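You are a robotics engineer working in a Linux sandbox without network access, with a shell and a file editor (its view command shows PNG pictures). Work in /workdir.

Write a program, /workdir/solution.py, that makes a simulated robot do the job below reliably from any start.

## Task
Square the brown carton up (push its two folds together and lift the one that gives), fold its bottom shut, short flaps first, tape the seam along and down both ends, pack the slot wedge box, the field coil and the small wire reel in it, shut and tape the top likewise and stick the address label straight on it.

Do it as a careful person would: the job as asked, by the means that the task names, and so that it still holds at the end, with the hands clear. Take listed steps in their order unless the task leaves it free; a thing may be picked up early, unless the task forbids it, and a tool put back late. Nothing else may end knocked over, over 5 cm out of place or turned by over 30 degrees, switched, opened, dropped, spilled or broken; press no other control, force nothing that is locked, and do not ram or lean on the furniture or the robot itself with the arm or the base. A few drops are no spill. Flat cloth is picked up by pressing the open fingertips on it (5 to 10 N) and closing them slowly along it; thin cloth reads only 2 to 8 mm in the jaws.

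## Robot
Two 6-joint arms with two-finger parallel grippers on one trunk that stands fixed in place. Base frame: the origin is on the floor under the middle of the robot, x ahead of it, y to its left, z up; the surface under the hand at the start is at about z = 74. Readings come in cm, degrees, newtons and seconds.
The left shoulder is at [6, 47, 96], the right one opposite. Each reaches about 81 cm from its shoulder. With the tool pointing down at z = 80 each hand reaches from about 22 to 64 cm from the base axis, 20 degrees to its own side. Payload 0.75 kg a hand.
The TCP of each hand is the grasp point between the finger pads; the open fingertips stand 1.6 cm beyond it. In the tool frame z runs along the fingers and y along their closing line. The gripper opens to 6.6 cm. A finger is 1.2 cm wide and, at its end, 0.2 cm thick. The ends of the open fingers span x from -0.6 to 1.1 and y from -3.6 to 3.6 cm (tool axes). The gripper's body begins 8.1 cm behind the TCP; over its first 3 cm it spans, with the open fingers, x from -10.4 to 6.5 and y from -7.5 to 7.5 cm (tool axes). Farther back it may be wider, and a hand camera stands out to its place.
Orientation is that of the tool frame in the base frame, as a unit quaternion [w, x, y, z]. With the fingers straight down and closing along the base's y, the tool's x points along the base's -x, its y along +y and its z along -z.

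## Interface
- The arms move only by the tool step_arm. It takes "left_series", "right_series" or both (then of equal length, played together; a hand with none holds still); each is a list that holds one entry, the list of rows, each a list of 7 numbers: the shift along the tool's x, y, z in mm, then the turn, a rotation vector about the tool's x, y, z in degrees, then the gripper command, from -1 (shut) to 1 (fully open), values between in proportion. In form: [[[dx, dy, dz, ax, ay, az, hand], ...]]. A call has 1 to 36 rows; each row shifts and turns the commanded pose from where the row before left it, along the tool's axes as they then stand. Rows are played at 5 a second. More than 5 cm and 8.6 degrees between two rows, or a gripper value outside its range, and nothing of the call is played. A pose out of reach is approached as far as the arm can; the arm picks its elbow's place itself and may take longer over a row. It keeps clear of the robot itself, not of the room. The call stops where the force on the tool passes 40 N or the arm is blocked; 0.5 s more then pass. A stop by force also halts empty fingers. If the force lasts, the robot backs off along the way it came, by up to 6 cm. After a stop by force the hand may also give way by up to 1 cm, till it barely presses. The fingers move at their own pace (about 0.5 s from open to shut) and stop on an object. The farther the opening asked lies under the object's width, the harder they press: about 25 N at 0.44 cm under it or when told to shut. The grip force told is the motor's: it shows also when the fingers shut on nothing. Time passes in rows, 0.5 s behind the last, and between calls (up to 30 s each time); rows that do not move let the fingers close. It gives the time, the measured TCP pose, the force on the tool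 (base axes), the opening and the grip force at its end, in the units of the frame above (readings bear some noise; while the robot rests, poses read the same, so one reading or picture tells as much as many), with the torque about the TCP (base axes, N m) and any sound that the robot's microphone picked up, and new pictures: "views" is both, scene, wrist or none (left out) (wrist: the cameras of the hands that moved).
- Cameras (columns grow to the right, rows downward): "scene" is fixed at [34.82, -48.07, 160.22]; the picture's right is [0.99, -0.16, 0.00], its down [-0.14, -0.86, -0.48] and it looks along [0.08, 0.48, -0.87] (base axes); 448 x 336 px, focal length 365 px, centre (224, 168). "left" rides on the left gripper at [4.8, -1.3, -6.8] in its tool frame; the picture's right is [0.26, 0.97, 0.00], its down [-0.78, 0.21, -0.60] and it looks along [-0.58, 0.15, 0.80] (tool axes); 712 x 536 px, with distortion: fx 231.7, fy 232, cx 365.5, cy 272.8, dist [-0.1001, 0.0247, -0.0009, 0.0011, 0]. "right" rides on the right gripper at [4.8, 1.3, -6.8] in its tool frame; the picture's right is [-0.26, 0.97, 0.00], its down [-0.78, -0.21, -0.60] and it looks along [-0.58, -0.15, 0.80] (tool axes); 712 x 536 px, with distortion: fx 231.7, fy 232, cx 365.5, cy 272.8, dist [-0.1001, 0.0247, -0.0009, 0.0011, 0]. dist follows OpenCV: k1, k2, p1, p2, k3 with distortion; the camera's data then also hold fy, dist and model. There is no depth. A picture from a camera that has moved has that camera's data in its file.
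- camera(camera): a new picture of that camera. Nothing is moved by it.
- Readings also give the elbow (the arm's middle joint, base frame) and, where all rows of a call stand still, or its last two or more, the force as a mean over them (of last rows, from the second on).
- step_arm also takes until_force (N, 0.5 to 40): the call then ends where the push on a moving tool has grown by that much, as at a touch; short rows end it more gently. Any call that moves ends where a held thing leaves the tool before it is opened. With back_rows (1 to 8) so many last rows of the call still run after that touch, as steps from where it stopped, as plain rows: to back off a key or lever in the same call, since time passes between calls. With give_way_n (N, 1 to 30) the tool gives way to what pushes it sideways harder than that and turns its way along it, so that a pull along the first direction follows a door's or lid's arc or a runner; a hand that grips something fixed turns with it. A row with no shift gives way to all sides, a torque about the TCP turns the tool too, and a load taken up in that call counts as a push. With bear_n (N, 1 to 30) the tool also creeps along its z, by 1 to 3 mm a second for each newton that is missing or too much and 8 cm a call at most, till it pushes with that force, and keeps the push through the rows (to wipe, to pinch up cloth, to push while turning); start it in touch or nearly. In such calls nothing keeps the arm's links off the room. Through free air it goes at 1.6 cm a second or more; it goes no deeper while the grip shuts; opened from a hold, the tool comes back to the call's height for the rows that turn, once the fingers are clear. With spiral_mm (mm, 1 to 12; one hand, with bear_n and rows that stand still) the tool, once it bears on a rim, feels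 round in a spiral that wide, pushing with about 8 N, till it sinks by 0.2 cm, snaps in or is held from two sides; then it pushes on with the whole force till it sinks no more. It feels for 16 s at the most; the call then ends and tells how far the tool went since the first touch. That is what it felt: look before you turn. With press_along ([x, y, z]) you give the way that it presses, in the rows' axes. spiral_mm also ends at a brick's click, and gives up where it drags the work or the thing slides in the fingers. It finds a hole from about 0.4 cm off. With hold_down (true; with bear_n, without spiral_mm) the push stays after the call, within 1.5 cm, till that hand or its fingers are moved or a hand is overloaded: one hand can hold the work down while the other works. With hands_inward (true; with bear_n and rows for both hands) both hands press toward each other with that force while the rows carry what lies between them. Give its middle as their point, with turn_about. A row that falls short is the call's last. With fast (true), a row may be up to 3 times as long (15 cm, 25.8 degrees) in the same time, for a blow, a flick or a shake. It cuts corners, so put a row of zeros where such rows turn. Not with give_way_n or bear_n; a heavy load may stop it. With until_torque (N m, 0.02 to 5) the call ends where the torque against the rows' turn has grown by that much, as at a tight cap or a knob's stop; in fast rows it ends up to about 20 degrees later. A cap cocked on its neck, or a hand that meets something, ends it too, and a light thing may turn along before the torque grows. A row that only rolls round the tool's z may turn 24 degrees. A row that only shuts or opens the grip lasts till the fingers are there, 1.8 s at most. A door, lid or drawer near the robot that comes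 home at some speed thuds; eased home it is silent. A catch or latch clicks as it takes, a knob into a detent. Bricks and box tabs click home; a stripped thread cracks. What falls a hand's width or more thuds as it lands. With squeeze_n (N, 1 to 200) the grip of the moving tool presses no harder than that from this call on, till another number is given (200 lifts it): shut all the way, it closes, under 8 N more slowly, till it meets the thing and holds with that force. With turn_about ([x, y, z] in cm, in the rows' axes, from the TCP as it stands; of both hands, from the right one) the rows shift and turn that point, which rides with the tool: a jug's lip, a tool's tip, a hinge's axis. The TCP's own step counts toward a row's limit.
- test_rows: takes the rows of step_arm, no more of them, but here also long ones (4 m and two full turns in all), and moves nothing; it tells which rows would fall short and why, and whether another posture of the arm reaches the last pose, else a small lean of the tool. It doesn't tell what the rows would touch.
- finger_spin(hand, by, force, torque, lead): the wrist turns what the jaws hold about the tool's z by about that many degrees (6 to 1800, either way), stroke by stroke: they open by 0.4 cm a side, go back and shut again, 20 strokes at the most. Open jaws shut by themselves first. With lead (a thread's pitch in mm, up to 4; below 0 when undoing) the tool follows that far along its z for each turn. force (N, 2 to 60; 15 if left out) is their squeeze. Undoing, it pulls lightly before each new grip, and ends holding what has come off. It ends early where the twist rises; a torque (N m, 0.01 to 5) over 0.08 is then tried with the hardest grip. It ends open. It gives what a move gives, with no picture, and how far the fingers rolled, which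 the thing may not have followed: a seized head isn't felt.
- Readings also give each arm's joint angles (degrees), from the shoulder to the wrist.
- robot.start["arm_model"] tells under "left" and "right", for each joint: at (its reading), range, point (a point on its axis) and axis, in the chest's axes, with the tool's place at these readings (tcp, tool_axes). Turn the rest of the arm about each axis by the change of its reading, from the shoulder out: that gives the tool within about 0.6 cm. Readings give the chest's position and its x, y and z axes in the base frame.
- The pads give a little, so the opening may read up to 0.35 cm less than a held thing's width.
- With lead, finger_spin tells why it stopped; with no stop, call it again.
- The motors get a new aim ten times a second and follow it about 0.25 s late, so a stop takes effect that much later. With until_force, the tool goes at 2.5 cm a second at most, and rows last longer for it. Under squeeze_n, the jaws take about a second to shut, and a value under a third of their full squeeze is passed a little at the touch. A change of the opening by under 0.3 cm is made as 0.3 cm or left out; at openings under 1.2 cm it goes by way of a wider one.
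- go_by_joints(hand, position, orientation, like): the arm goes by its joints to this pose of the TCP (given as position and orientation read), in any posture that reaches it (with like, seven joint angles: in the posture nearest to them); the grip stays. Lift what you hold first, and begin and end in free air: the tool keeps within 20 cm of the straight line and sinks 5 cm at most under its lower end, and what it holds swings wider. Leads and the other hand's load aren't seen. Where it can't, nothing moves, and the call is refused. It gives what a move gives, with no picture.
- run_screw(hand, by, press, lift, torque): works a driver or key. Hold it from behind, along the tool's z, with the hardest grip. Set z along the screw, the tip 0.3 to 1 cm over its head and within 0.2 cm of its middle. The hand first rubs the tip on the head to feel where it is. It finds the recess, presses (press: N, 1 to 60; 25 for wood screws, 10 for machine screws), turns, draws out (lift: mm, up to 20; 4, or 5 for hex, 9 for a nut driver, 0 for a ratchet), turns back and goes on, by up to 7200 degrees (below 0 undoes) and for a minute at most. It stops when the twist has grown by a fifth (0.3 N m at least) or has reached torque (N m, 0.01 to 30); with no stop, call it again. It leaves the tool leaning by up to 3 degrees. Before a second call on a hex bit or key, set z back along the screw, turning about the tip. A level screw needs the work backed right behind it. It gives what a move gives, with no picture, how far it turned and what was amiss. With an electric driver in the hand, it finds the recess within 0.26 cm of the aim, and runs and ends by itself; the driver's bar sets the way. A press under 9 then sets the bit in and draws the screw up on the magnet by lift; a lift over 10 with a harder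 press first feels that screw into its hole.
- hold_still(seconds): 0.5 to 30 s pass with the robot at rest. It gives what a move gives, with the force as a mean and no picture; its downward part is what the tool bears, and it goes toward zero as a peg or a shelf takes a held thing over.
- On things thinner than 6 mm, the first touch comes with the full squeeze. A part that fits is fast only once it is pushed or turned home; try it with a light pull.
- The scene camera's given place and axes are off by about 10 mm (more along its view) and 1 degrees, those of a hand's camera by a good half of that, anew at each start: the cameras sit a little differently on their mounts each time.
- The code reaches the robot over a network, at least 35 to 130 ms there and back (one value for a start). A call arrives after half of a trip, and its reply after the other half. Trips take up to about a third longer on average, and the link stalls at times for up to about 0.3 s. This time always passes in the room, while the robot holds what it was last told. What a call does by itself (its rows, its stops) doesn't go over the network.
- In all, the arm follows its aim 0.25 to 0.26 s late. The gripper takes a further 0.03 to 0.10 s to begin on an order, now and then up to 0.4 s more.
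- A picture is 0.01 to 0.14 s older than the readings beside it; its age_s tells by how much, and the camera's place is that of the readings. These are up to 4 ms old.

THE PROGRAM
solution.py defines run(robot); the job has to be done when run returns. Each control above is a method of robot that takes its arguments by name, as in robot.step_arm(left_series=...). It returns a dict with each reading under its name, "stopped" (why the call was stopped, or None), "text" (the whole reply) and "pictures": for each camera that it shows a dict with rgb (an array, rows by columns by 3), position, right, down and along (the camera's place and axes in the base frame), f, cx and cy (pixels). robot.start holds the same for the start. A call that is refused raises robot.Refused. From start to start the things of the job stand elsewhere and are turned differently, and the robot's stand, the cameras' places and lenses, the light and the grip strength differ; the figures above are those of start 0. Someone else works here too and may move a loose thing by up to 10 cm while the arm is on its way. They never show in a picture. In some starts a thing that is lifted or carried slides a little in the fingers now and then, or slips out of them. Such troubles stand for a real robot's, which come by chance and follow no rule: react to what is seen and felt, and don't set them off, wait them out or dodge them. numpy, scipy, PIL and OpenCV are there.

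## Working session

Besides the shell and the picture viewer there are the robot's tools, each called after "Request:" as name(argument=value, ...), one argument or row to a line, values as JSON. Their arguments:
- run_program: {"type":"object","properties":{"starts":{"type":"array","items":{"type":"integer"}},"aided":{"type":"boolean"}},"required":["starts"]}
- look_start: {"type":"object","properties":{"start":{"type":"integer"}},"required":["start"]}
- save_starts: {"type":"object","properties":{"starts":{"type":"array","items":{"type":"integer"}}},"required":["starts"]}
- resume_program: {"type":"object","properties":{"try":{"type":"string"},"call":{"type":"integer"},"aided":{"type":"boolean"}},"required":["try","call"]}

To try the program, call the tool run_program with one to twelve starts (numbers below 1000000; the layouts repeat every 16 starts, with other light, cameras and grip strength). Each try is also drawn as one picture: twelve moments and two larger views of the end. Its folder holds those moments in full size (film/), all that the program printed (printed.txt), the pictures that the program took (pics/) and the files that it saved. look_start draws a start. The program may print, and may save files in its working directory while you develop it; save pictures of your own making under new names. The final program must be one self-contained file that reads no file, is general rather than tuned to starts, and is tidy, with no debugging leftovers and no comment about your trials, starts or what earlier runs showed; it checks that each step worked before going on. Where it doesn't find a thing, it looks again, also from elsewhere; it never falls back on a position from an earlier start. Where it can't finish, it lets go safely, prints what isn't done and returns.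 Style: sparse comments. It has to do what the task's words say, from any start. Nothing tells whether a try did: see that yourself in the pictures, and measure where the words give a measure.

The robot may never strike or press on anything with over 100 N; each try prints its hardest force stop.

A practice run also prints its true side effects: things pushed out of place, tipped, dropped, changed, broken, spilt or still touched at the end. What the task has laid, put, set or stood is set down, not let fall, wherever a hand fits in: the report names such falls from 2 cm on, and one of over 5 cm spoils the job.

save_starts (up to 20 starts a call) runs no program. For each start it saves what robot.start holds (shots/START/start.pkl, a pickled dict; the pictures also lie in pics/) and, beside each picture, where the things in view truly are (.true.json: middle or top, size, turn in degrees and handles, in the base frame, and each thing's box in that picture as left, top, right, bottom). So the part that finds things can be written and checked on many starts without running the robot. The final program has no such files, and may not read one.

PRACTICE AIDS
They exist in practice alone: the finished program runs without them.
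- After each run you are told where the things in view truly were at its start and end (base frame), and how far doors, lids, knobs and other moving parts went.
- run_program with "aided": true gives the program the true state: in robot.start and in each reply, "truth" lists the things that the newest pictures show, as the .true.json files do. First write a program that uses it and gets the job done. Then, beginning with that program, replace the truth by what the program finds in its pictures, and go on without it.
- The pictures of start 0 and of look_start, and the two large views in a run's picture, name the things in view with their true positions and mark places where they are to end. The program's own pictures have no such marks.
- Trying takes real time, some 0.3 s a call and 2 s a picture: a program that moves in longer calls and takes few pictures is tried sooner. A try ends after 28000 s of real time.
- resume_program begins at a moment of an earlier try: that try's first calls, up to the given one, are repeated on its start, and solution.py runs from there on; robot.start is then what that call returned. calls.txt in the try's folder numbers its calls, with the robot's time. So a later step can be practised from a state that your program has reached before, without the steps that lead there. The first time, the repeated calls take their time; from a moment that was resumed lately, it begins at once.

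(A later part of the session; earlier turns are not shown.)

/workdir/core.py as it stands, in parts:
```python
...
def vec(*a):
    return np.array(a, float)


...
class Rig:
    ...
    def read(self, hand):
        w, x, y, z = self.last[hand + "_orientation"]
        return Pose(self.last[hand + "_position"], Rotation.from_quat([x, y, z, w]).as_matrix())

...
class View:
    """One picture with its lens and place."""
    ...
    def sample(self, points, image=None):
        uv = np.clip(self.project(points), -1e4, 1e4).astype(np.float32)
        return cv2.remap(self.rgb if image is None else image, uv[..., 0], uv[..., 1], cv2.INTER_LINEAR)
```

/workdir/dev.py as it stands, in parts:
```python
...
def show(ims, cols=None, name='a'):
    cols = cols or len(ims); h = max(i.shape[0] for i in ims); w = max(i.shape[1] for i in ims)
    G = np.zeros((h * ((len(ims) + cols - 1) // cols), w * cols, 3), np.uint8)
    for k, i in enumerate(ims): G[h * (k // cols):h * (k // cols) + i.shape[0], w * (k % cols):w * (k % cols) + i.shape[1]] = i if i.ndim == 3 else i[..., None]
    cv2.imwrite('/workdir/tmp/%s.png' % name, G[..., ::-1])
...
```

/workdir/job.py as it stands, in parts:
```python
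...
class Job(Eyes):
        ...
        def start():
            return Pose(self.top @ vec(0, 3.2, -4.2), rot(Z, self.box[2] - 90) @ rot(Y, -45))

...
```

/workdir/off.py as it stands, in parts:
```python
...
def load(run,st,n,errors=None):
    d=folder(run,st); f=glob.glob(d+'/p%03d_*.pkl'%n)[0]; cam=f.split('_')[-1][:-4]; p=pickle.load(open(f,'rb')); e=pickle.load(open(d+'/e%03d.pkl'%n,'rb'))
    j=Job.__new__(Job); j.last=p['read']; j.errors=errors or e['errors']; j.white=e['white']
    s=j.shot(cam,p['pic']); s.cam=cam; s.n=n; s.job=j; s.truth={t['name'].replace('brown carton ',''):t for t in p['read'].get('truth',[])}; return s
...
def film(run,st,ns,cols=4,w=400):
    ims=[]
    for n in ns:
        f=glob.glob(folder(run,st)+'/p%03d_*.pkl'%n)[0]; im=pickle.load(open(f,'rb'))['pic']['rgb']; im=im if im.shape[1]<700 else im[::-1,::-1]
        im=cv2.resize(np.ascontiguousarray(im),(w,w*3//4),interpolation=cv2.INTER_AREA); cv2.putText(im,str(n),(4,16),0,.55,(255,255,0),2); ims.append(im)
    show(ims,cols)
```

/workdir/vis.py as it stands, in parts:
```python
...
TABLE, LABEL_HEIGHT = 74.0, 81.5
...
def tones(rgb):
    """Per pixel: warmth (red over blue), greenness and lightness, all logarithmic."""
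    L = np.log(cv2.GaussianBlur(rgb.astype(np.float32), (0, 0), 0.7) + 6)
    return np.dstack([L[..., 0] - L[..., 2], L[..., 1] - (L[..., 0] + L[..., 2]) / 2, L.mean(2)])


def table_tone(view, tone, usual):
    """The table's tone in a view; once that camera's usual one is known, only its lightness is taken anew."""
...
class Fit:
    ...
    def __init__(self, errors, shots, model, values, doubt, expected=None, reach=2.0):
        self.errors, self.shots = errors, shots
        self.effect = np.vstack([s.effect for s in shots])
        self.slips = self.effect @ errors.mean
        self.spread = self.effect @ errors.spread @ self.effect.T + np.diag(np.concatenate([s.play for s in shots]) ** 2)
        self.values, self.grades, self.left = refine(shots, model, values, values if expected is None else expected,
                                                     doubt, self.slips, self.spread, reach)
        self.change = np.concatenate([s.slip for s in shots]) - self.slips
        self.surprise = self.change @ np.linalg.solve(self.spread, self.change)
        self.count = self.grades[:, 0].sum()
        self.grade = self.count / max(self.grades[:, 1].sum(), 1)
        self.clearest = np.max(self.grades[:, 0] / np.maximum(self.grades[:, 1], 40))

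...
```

```bash
cd /workdir && grep -E "~ (touched|10N|lifted|42)|FIT (box|flat)" runs/082_start41/log.txt | sed -E 's/ (ba|fr|le|ri)(bf|tf)=[-0-9.]+//g; s/ pe gun[^l]*lt [0-9]+//; s/surprise/s/' | cut -c1-190; grep -h "~ touched" runs/08[12]_start*/log.txt | sed -E 's/ #.*lag//' | cut -c13-80 | head -40
```

```text
   FIT flat_carton [2, 3, 4] [45.5 -0.7 97.7] grade 0.74 [[399, 401], [295, 298], [12, 254]] s 7 TRUE brown car [45.4 7.6] -81
   FIT flat_carton [6, 7, 8] [45.3 -1.0 97.7] grade 0.64 [[266, 269], [259, 259], [0, 288]] s 3 TRUE brown car [45.4 7.6] -81
   FIT box [3, 7] [40.5 33.0 -99.7] grade 1.00 [[69, 69], [75, 75]] s 1 TRUE slot wedg [41.5 34.0] -99
   FIT box [3, 7] [49.8 36.1 -98.4] grade 0.90 [[0, 4], [37, 37]] s 0 TRUE field coi [51.1 37.4] -99
   FIT box [3, 7] [48.4 26.7 -99.1] grade 0.97 [[47, 50], [50, 50]] s 0 TRUE small wir [49.6 27.7] -99
   FIT flat_carton [17, 18, 19] [45.7 -0.7 97.9] grade 0.70 [[297, 306], [145, 146], [0, 181]] s 4 TRUE brown car [45.4 7.6] -81
   FIT flat_carton [25, 26, 27] [42.8 1.4 90.0] grade 0.70 [[300, 303], [140, 140], [0, 185]] s 4 TRUE brown car [43.5 9.7] -89
   ~ touched 0.23 1.36 table -0.15 0.96 #35 baw=178 | carton [43.3 8.4 74.2] yaw -88 tilt 0 lag [0.0 0.0 0.0] [0.0 0.0 0.0] 
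   ~ 10N #37 baw=178 | carton [42.9 6.3 74.4] yaw -84 tilt 1 lag [1.0 2.1 -0.3] [1.5 -2.1 -0.1] 
   ~ lifted #39 baw=178 | carton [42.5 4.9 74.5] yaw -81 tilt 2 lag [1.8 3.6 -0.5] [3.2 -4.0 -0.0] 
   ~ 42 #41 baw=178 | carton [42.6 4.9 74.2] yaw -82 tilt 0 lag [0.2 1.6 -0.5] [1.3 -1.4 0.7] 
   FIT box [52, 53, 54] [41.4 5.2 97.6 -90.4] grade 0.63 [[302, 318], [231, 233], [0, 298]] s 9 TRUE mid [45.1 -1.1 74.6] 108 baw=178 
   FIT flat_carton [56, 57, 58] [42.8 -3.3 97.5] grade 0.70 [[282, 287], [139, 139], [0, 178]] s 4 TRUE brown car [42.6 4.9] -82
   FIT flat_carton [64, 65, 66] [42.7 1.5 91.4] grade 0.70 [[299, 303], [141, 141], [0, 184]] s 4 TRUE brown car [43.3 9.8] -88
   ~ touched 0.08 0.60 table -0.18 -0.03 #74 baw=178 | carton [43.7 9.5 74.2] yaw -88 tilt 0 lag [0.0 0.0 0.0] [0.0 0.0 0.0] 
   ~ 10N #76 baw=178 | carton [43.9 9.5 74.5] yaw -90 tilt 2 lag [-0.1 -0.0 0.1] [0.3 0.0 0.7] 
   ~ lifted #78 baw=178 | carton [44.0 9.6 74.7] yaw -90 tilt 3 lag [-0.2 0.0 0.0] [0.5 0.2 1.0] 
   ~ 42 #80 baw=177.9 | carton [44.6 10.4 76.7] yaw -89 tilt 14 lag [-0.6 -0.5 0.0] [-0.9 2.1 1.2] 
   FIT box [85, 86, 87] [43.6 13.1 91.4 -92.3] grade 0.71 [[316, 336], [296, 297], [19, 253]] s 16 TRUE mid [46.3 2.9 74.8] 98 baw=178 
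   FIT flat_carton [89, 90, 91] [43.7 4.5 91.0] grade 0.76 [[295, 303], [133, 136], [11, 138]] s 9 TRUE brown car [44.6 12.9] -88
   FIT flat_carton [97, 98, 99] [43.0 2.1 89.8] grade 0.69 [[285, 291], [135, 135], [6, 190]] s 7 TRUE brown car [44.1 10.4] -89
   ~ touched 0.51 1.20 table -0.20 0.60 #107 baw=178 | carton [44.0 9.3 74.3] yaw -88 tilt 1 lag [0.0 0.0 0.0] [0.0 0.0 0.0] 
   ~ 10N #109 baw=178 | carton [43.6 7.3 74.4] yaw -85 tilt 1 lag [1.0 2.1 -0.2] [1.8 -1.9 0.1] 
   ~ lifted #111 baw=178 | carton [43.1 5.5 74.5] yaw -80 tilt 2 lag [2.3 4.1 -0.4] [3.6 -3.6 0.1] 
   ~ 42 #113 baw=178 | carton [43.1 5.5 74.2] yaw -80 tilt 0 lag [0.5 1.6 -0.3] [1.5 -1.1 0.8] 
   FIT box [124, 125, 126] [41.9 5.2 98.4 -87.2] grade 0.62 [[296, 310], [220, 224], [0, 301]] s 8 TRUE mid [45.4 -0.8 74.6] 106 baw=178 
   FIT flat_carton [128, 129, 130] [43.0 -2.9 98.8] grade 0.74 [[273, 281], [137, 139], [9, 148]] s 13 TRUE brown car [43.1 5.5] -80
   FIT flat_carton [136, 137, 138] [42.5 1.3 89.5] grade 0.70 [[292, 296], [132, 132], [6, 186]] s 11 TRUE brown car [43.5 9.5] -89
   FIT flat_carton [144, 145, 146] [42.5 1.7 90.7] grade 0.69 [[286, 294], [135, 138], [7, 184]] s 7 TRUE brown car [43.4 9.9] -88
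   ~ touched 0.28 1.10 table -0.10 0.60 #154 baw=178 | carton [43.4 9.0 74.2] yaw -88 tilt 0 lag [0.0 0.0 0.0] [0.0 0.0 0.0] 
   ~ 10N #156 baw=178 | carton [43.0 7.2 74.3] yaw -84 tilt 1 lag [1.1 1.9 -0.2] [1.6 -1.9 -0.0] 
   ~ lifted #158 baw=178 | carton [42.5 5.4 74.5] yaw -80 tilt 2 lag [2.3 3.8 -0.5] [3.5 -3.5 -0.1] 
   ~ 42 #160 baw=178 | carton [42.6 5.4 74.2] yaw -80 tilt 0 lag [0.6 1.6 -0.3] [1.5 -1.1 0.7] 
   FIT box [171, 172, 173] [41.3 5.5 98.7 -87.8] grade 0.66 [[291, 306], [225, 229], [2, 253]] s 22 TRUE mid [45.0 -0.9 74.6] 108 baw=178 
   FIT flat_carton [175, 176, 177] [42.5 -2.9 99.3] grade 0.76 [[280, 285], [133, 134], [10, 140]] s 16 TRUE brown car [42.6 5.4] -80
   FIT flat_carton [183, 184, 185] [43.3 1.7 93.0] grade 0.68 [[301, 306], [139, 139], [2, 208]] s 21 TRUE brown car [43.7 9.9] -86
   FIT flat_carton [191, 192, 193] [42.6 1.5 91.9] grade 0.72 [[288, 294], [134, 134], [12, 175]] s 3 TRUE brown car [43.5 9.9] -87
 0.13 0.71 table 0.02 0.09 [0.0 0.0 0.0] [0.0 0.0 0.0] 
 0.16 0.73 table -0.10 0.26 [0.0 0.0 0.0] [0.0 0.0 0.0] 
 0.06 0.81 table -0.01 0.25 [0.0 0.0 0.0] [0.0 0.0 0.0] 
 0.28 0.89 table -0.05 0.24 [0.0 0.0 0.0] [0.0 0.0 0.0] 
 0.20 0.97 table 0.04 0.38 [0.0 0.0 0.0] [0.0 0.0 0.0] 
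 0.14 0.76 table -0.00 0.24 [0.0 0.0 0.0] [0.0 0.0 0.0] 
 0.34 0.72 table 0.04 0.13 [0.0 0.0 0.0] [0.0 0.0 0.0] 
 0.25 0.81 table 0.01 0.15 [0.0 0.0 0.0] [0.0 0.0 0.0] 
 0.23 0.78 table -0.08 0.22 [0.0 0.0 0.0] [0.0 0.0 0.0] 
 0.29 0.96 table -0.10 0.27 [0.0 0.0 0.0] [0.0 0.0 0.0] 
 0.16 0.81 table -0.09 0.22 [0.0 0.0 0.0] [0.0 0.0 0.0] 
 0.20 0.90 table 0.13 0.15 [0.0 0.0 0.0] [0.0 0.0 0.0] 
 0.08 0.79 table -0.07 0.24 [0.0 0.0 0.0] [0.0 0.0 0.0] 
 0.23 1.36 table -0.15 0.96 [0.0 0.0 0.0] [0.0 0.0 0.0] 
 0.08 0.60 table -0.18 -0.03 [0.0 0.0 0.0] [0.0 0.0 0.0] 
 0.51 1.20 table -0.20 0.60 [0.0 0.0 0.0] [0.0 0.0 0.0] 
 0.28 1.10 table -0.10 0.60 [0.0 0.0 0.0] [0.0 0.0 0.0] 
 0.29 1.09 table 0.05 0.23 [0.0 0.0 0.0] [0.0 0.0 0.0] 
 0.13 0.87 table -0.13 -0.00 [0.0 0.0 0.0] [0.0 0.0 0.0] 
 0.25 0.88 table 0.05 0.28 [0.0 0.0 0.0] [0.0 0.0 0.0] 
 0.24 0.88 table -0.05 0.19 [0.0 0.0 0.0] [0.0 0.0 0.0] 
 0.22 0.94 table 0.00 0.32 [0.0 0.0 0.0] [0.0 0.0 0.0] 
 0.14 0.80 table -0.10 0.32 [0.0 0.0 0.0] [0.0 0.0 0.0] 
 0.07 0.89 table -0.04 0.25 [0.0 0.0 0.0] [0.0 0.0 0.0] 
 0.21 0.82 table -0.11 0.21 [0.0 0.0 0.0] [0.0 0.0 0.0] 
 0.25 0.85 table 0.02 0.17 [0.0 0.0 0.0] [0.0 0.0 0.0] 
 0.31 0.70 table 0.19 0.21 [0.0 0.0 0.0] [0.0 0.0 0.0] 
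```

```bash
cd /workdir && python3 - <<'EOF'
from off import *
ims=[]
for n in (4,8,19):
    s=load(82,41,n); print(n,s.cam,s.white,s.job.white)
    ims.append(cv2.resize(np.ascontiguousarray(s.rgb[::-1,::-1]),(400,300)))
for n in (4,8,19):
    s=load(82,41,n); ims.append(cv2.resize(np.ascontiguousarray((np.dstack([s.map('card'),s.map('hidden'),0*s.map('card')])*255).astype(np.uint8)[::-1,::-1]),(400,300)))
show(ims,3)
EOF
```

```text
4 right [-0.   0.1  4.9] {'scene': array([0.1, 0. , 4.9]), 'left': array([0.1, 0. , 4.9]), 'right': array([-0. ,  0.1,  4.8])}
8 right [-0.   0.1  4.8] {'scene': array([0.1, 0. , 4.9]), 'left': array([0.1, 0. , 4.9]), 'right': array([-0. ,  0.1,  4.8])}
19 right [-0.   0.1  4.8] {'scene': array([0.1, 0. , 4.9]), 'left': array([0.1, 0. , 4.9]), 'right': array([-0. ,  0.1,  4.8])}
```

View /workdir/tmp/a.png

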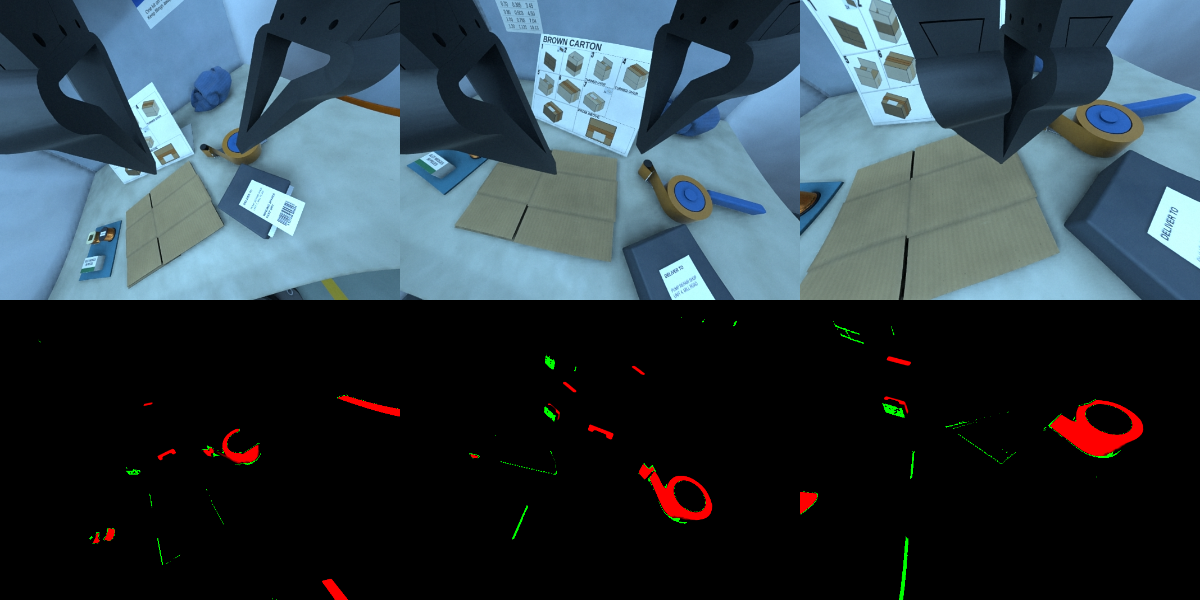

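Request:
save_starts(
  starts=[41,100,101,102,103,104,105,106,107,108,109,110,111,112,113,114,115,116,117,118],
)

```text
shots/41: start.pkl, pics/000_scene.true.json, pics/000_right.true.json, pics/000_left.true.json
shots/100: start.pkl, pics/000_scene.true.json, pics/000_right.true.json, pics/000_left.true.json
shots/101: start.pkl, pics/000_scene.true.json, pics/000_right.true.json, pics/000_left.true.json
shots/102: start.pkl, pics/000_scene.true.json, pics/000_right.true.json, pics/000_left.true.json
shots/103: start.pkl, pics/000_scene.true.json, pics/000_right.true.json, pics/000_left.true.json
shots/104: start.pkl, pics/000_scene.true.json, pics/000_right.true.json, pics/000_left.true.json
shots/105: start.pkl, pics/000_scene.true.json, pics/000_right.true.json, pics/000_left.true.json
shots/106: start.pkl, pics/000_scene.true.json, pics/000_right.true.json, pics/000_left.true.json
shots/107: start.pkl, pics/000_scene.true.json, pics/000_right.true.json, pics/000_left.true.json
shots/108: start.pkl, pics/000_scene.true.json, pics/000_right.true.json, pics/000_left.true.json
shots/109: start.pkl, pics/000_scene.true.json, pics/000_right.true.json, pics/000_left.true.json
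shots/110: start.pkl, pics/000_scene.true.json, pics/000_right.true.json, pics/000_left.true.json
shots/111: start.pkl, pics/000_scene.true.json, pics/000_right.true.json, pics/000_left.true.json
shots/112: start.pkl, pics/000_scene.true.json, pics/000_right.true.json, pics/000_left.true.json
shots/113: start.pkl, pics/000_scene.true.json, pics/000_right.true.json, pics/000_left.true.json
shots/114: start.pkl, pics/000_scene.true.json, pics/000_right.true.json, pics/000_left.true.json
shots/115: start.pkl, pics/000_scene.true.json, pics/000_right.true.json, pics/000_left.true.json
shots/116: start.pkl, pics/000_scene.true.json, pics/000_right.true.json, pics/000_left.true.json
shots/117: start.pkl, pics/000_scene.true.json, pics/000_right.true.json, pics/000_left.true.json
shots/118: start.pkl, pics/000_scene.true.json, pics/000_right.true.json, pics/000_left.true.json
```

Request:
save_starts(
  starts=[119,120,121,122,123,124,125,126,127,128,129,130,131,132,133,134,135,136,137,138],
)

```text
shots/119: start.pkl, pics/000_scene.true.json, pics/000_right.true.json, pics/000_left.true.json
shots/120: start.pkl, pics/000_scene.true.json, pics/000_right.true.json, pics/000_left.true.json
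shots/121: start.pkl, pics/000_scene.true.json, pics/000_right.true.json, pics/000_left.true.json
shots/122: start.pkl, pics/000_scene.true.json, pics/000_right.true.json, pics/000_left.true.json
shots/123: start.pkl, pics/000_scene.true.json, pics/000_right.true.json, pics/000_left.true.json
shots/124: start.pkl, pics/000_scene.true.json, pics/000_right.true.json, pics/000_left.true.json
shots/125: start.pkl, pics/000_scene.true.json, pics/000_right.true.json, pics/000_left.true.json
shots/126: start.pkl, pics/000_scene.true.json, pics/000_right.true.json, pics/000_left.true.json
shots/127: start.pkl, pics/000_scene.true.json, pics/000_right.true.json, pics/000_left.true.json
shots/128: start.pkl, pics/000_scene.true.json, pics/000_right.true.json, pics/000_left.true.json
shots/129: start.pkl, pics/000_scene.true.json, pics/000_right.true.json, pics/000_left.true.json
shots/130: start.pkl, pics/000_scene.true.json, pics/000_right.true.json, pics/000_left.true.json
shots/131: start.pkl, pics/000_scene.true.json, pics/000_right.true.json, pics/000_left.true.json
shots/132: start.pkl, pics/000_scene.true.json, pics/000_right.true.json, pics/000_left.true.json
shots/133: start.pkl, pics/000_scene.true.json, pics/000_right.true.json, pics/000_left.true.json
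shots/134: start.pkl, pics/000_scene.true.json, pics/000_right.true.json, pics/000_left.true.json
shots/135: start.pkl, pics/000_scene.true.json, pics/000_right.true.json, pics/000_left.true.json
shots/136: start.pkl, pics/000_scene.true.json, pics/000_right.true.json, pics/000_left.true.json
shots/137: start.pkl, pics/000_scene.true.json, pics/000_right.true.json, pics/000_left.true.json
shots/138: start.pkl, pics/000_scene.true.json, pics/000_right.true.json, pics/000_left.true.json
```

Request:
save_starts(
  starts=[139,140,141,142,143,144,145,146,147,148,149,150,151,152,153,154,155,156,157,158],
)

```text
shots/139: start.pkl, pics/000_scene.true.json, pics/000_right.true.json, pics/000_left.true.json
shots/140: start.pkl, pics/000_scene.true.json, pics/000_right.true.json, pics/000_left.true.json
shots/141: start.pkl, pics/000_scene.true.json, pics/000_right.true.json, pics/000_left.true.json
shots/142: start.pkl, pics/000_scene.true.json, pics/000_right.true.json, pics/000_left.true.json
shots/143: start.pkl, pics/000_scene.true.json, pics/000_right.true.json, pics/000_left.true.json
shots/144: start.pkl, pics/000_scene.true.json, pics/000_right.true.json, pics/000_left.true.json
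shots/145: start.pkl, pics/000_scene.true.json, pics/000_right.true.json, pics/000_left.true.json
shots/146: start.pkl, pics/000_scene.true.json, pics/000_right.true.json, pics/000_left.true.json
shots/147: start.pkl, pics/000_scene.true.json, pics/000_right.true.json, pics/000_left.true.json
shots/148: start.pkl, pics/000_scene.true.json, pics/000_right.true.json, pics/000_left.true.json
shots/149: start.pkl, pics/000_scene.true.json, pics/000_right.true.json, pics/000_left.true.json
shots/150: start.pkl, pics/000_scene.true.json, pics/000_right.true.json, pics/000_left.true.json
shots/151: start.pkl, pics/000_scene.true.json, pics/000_right.true.json, pics/000_left.true.json
shots/152: start.pkl, pics/000_scene.true.json, pics/000_right.true.json, pics/000_left.true.json
shots/153: start.pkl, pics/000_scene.true.json, pics/000_right.true.json, pics/000_left.true.json
shots/154: start.pkl, pics/000_scene.true.json, pics/000_right.true.json, pics/000_left.true.json
shots/155: start.pkl, pics/000_scene.true.json, pics/000_right.true.json, pics/000_left.true.json
shots/156: start.pkl, pics/000_scene.true.json, pics/000_right.true.json, pics/000_left.true.json
shots/157: start.pkl, pics/000_scene.true.json, pics/000_right.true.json, pics/000_left.true.json
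shots/158: start.pkl, pics/000_scene.true.json, pics/000_right.true.json, pics/000_left.true.json
```

```bash
cd /workdir && cat > tmp/tone.py <<'EOF'
import sys; sys.path.insert(0,'/workdir')
from vis import *
import pickle,glob,json
np.set_printoptions(precision=2,suppress=True,linewidth=200)
def new(view,tone):
    grid = np.stack(np.meshgrid(np.arange(24, 60, 0.5), np.r_[-55:-19:0.5, 19:55:0.5], [TABLE]), -1)[:, :, 0]
    s = view.sample(grid, tone).reshape(-1, 3); s=s[s[:,2]>0]
    s = s[s[:, 2] > np.percentile(s[:, 2], 90) - 0.45]
    usual=np.median(s,0)
    for spread in (0.1, 0.05, 0.05):
        k=np.linalg.norm(s[:, :2] - usual[:2], axis=1) < spread
        usual = np.median(s[k], 0)
    return usual,k.sum(),k.mean()
rows=[]
for d in sorted(glob.glob('/workdir/shots/*'),key=lambda d:int(d.split('/')[-1])):
    st=pickle.load(open(d+'/start.pkl','rb'))
    T={t['name']:t for c in ('scene','left','right') for t in json.load(open(d+f'/pics/000_{c}.true.json'))['things']}
    for c in ('scene','left','right'):
        v=View(st['pictures'][c]); t=tones(v.rgb)
        try: o=table_tone(v,t,None)
        except Exception as e: o=np.zeros(3)
        n,k,m=new(v,t)
        cen=(vec(*T['brown carton left wall']['centre'])*.45+vec(*T['brown carton back wall']['centre'])*.55)
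        g=cen+np.stack(np.meshgrid(np.arange(-8,8,.5),np.arange(-10,10,.5),[0]),-1)[:,:,0]
        s=v.sample(g,t).reshape(-1,3)-n; s=s[(s[:,0]>.05)&(s[:,2]>-.9)]
        card=np.median(s,0) if len(s)>30 else np.full(3,np.nan)
        rows.append((int(d.split('/')[-1]),c,o,n,k,m,card))
for r in rows:
    if np.abs(r[2]-r[3])[:2].max()>.025 or abs(r[2][2]-r[3][2])>.1 or r[4]<500 or r[5]<.5 or not r[6][0]>.3: print(*r[:5],'%.2f'%r[5],r[6])
N=np.array([r[3] for r in rows]); C=np.array([r[6] for r in rows])
print('table',np.percentile(N,[0,5,50,95,100],axis=0).T); print('card',np.nanpercentile(C,[0,5,50,95,100],axis=0).T)
EOF
python3 tmp/tone.py
```

```text
41 right [-0.03  0.1   4.77] [-0.4   0.09  5.01] 3133 0.77 [ 0.38  0.01 -0.27]
table [[-0.4   0.03  0.12  0.19  0.32]
 [ 0.01  0.02  0.04  0.06  0.09]
 [ 4.67  4.88  5.05  5.24  5.4 ]]
card [[ 0.36  0.37  0.38  0.39  0.4 ]
 [ 0.01  0.01  0.02  0.03  0.03]
 [-0.38 -0.32 -0.27 -0.22 -0.16]]
```

```bash
cd /workdir && python3 - <<'EOF'
from off import *
film(82,45,[216,224,227,231,233,234],3,440)
for n in (215,216,223,224,262):
    s=load(82,45,n); t=s.truth.get('slot wedge box'); print(n,t and {k:t[k] for k in t if k not in('name','box')})
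s=load(82,45,216); print(s.job.at('left').p, s.job.read('left').p, s.job.errors.mean[6:24])
EOF
grep -h -A5 "TRUE slot wedg" runs/08[12]_start*/log.txt | grep -E "^#[0-9]+ mv .*L\[.* 7[67]\.[0-9]\].* w[2-4]\.[0-9]$" | sed -E 's/t=[0-9.]+//' | head -30
```

```text
215 {'centre': [41.1, 31.1, 76.1], 'size': [8.5, 4.2, 3.0], 'yaw': -72.0, 'tilt': 0, 'foot_top_z': [74.6, 77.6]}
216 {'centre': [41.1, 31.1, 76.1], 'size': [8.5, 4.2, 3.0], 'yaw': -72.0, 'tilt': 0, 'foot_top_z': [74.6, 77.6]}
223 {'centre': [42.3, 27.5, 76.7], 'size': [8.5, 4.2, 3.0], 'yaw': -71.0, 'tilt': 90, 'foot_top_z': [74.6, 78.8]}
224 {'centre': [42.3, 27.5, 76.7], 'size': [8.5, 4.2, 3.0], 'yaw': -71.0, 'tilt': 90, 'foot_top_z': [74.6, 78.8]}
262 {'centre': [43.3, 28.0, 76.7], 'size': [8.5, 4.2, 3.0], 'yaw': -67.0, 'tilt': 90, 'foot_top_z': [74.6, 78.8]}
[41.7 30.3 87.4] [41.9 30.4 87.7] [ 0.3 -0.2  0.5 -1.8  0.2  4.2  0.3 -0.  -0.  -0.1  0.  -0.4  0.2  0.6 -0.1  0.  -0.7 -0.3]
#216 mv  | L[41.8 33.1 77.3] F[-4 1 5] w4.1
#205 mv  | L[41.6 31.0 77.5] F[-4 1 5] w4.1
#207 mv  | L[42.1 34.0 77.2] F[-5 1 5] w4.1
#205 mv  | L[40.3 29.2 77.0] F[-2 -1 5] w4.1
#212 mv  | L[43.9 32.3 77.5] F[4 1 6] w4.1
#210 mv  | L[42.9 31.7 77.0] F[-2 -0 6] w4.1
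#207 mv  | L[42.7 30.7 77.9] F[6 0 6] w4.1
#226 mv  | L[41.7 33.0 77.3] F[4 0 7] w4.1
#225 mv  | L[41.4 30.6 77.3] F[-9 1 5] w4.1
#209 mv  | L[43.7 32.8 77.8] F[-2 0 6] w4.1
#215 mv  | L[41.0 30.3 77.3] F[-6 1 5] w4.1
#232 mv  | L[41.6 33.9 77.1] F[3 1 7] w4.1
#215 mv  | L[41.8 33.1 77.2] F[-2 0 6] w4.1
#219 mv  | L[41.5 30.9 77.3] F[2 -1 2] w2.9
#257 mv  | L[44.1 27.0 77.6] F[-1 -2 3] w2.9
#273 mv  | L[44.5 27.4 77.4] F[2 -1 5] w2.9
#217 mv  | L[42.2 34.0 76.9] F[2 1 5] w4.1
#208 mv  | L[40.3 29.4 77.0] F[-1 1 5] w4.1
#216 mv  | L[41.8 31.1 77.2] F[1 1 6] w4.1
#215 mv  | L[44.1 32.4 77.7] F[0 0 5] w4.1
#217 mv  | L[39.9 31.1 77.1] F[-5 -0 4] w4.1
#216 mv  | L[42.9 31.8 76.8] F[-2 0 5] w4.1
```

View /workdir/tmp/a.png

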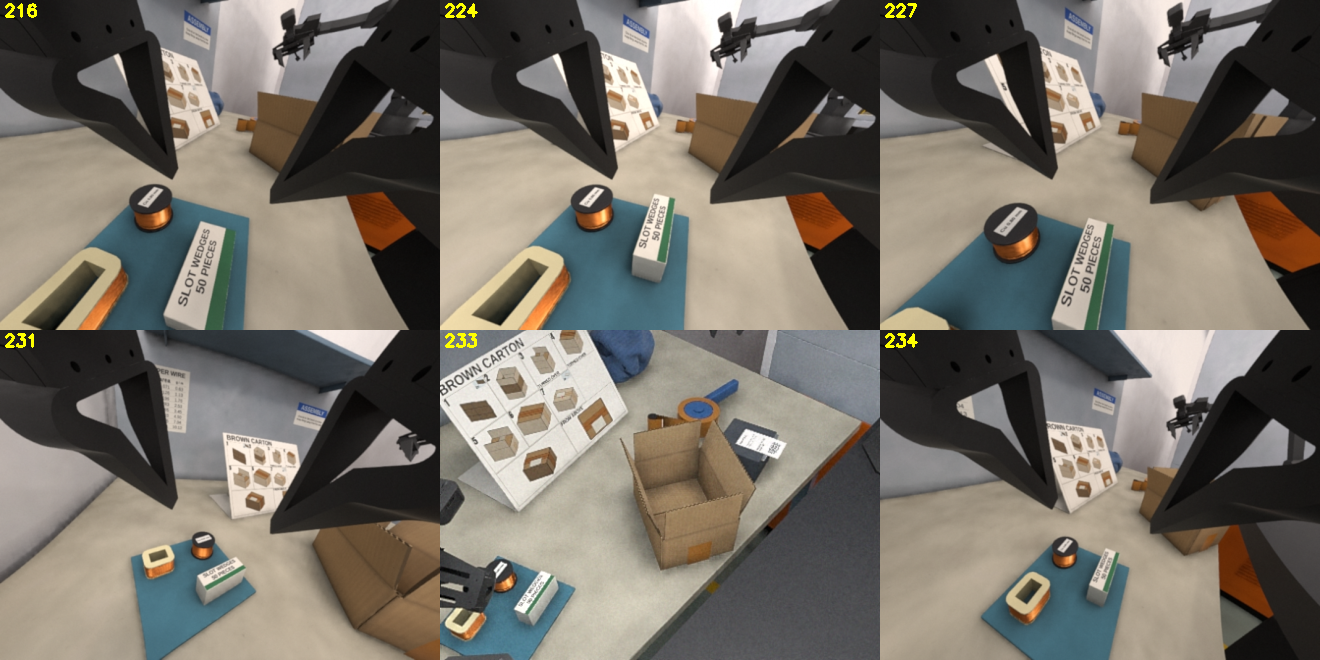

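```bash
cd /workdir && python3 - <<'EOF'
import cv2
a=[cv2.imread(f) for f in ('runs/082_start43/fit296_box.jpg','runs/082_start49/fit283_box.jpg','runs/082_start49/fit287_box.jpg')]
import numpy as np
cv2.imwrite('tmp/a.png',cv2.resize(np.vstack(a),None,fx=.85,fy=.85,interpolation=cv2.INTER_AREA))
EOF
grep FIT runs/082_start43/log.txt | sed -E 's/ (ba|fr|le|ri)[a-z]*=[-0-9.]+//g; s/surprise/s/; s/grade//' | cut -c8-150 | sed -n '1,9p;14,18p'
```

```text
flat_carton [2, 3, 4] [38.2 2.0 58.2]  0.99 [[374, 378], [242, 243], [232, 232]] s 8 TRUE brown car [43.0 8.7] -122
flat_carton [6, 7, 8] [38.2 2.0 58.2]  0.99 [[230, 233], [207, 207], [176, 180]] s 2 TRUE brown car [43.0 8.7] -122
board [3, 7] [45.2 32.7 -9.7]  0.95 [[89, 90], [100, 108]] s 8 TRUE packing b [46.5 33.3] -100
feeder [4, 8] [36.5 -32.7 -11.8]  0.70 [[168, 250], [128, 170]] s 1 TRUE address l [37.2 -32.2] -101
lying_gun [4, 8] [54.3 -36.1 89.5]  0.83 [[193, 235], [328, 396]] s 4 TRUE blue tape [55.7 -35.9] 89
box [3, 7] [40.7 33.9 -99.8]  0.99 [[66, 66], [74, 75]] s 1 TRUE slot wedg [41.8 34.1] -100
box [3, 7] [50.2 36.8 -101.6]  0.90 [[8, 13], [38, 38]] s 0 TRUE field coi [51.5 37.3] -100
box [3, 7] [48.7 27.5 -99.7]  1.00 [[50, 50], [50, 50]] s 0 TRUE small wir [49.8 27.6] -100
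flat_carton [10, 11, 12] [38.2 2.1 58.0]  0.98 [[269, 278], [124, 124], [72, 72]] s 2 TRUE brown car [43.0 8.7] -122
box [69, 70, 71] [35.9 -5.2 147.3 1.7 5.3 0.2 -0.3 -3.1]  0.80 [[308, 328], [135, 188], [154, 233]] s 6 TRUE [36.6 -5.1 147.4]  
box [73, 74, 75] [35.8 -5.3 146.4 0.8 -1.6 -2.5 1.6 -2.2]  0.97 [[409, 432], [283, 284], [108, 111]] s 6 TRUE [36.6 -5.1 147.4]  
box [87, 88, 89] [35.6 -5.5 147.2 2.7 -0.7 -2.8 98.8 -1.4]  0.90 [[478, 502], [205, 271], [184, 190]] s 4 TRUE [36.5 -5.4 147.8]  
box [91, 92, 93] [35.5 -5.6 147.0 2.7 -0.5 -2.2 99.9 -1.9]  0.93 [[444, 450], [232, 271], [95, 107]] s 4 TRUE [36.5 -5.4 147.8]  
box [105, 106, 107] [35.6 -6.0 148.3 2.9 89.8 -2.4 97.9 -1.2]  0.92 [[423, 449], [218, 256], [183, 190]] s 3 TRUE [36.5 -6.0 149.4] 
```

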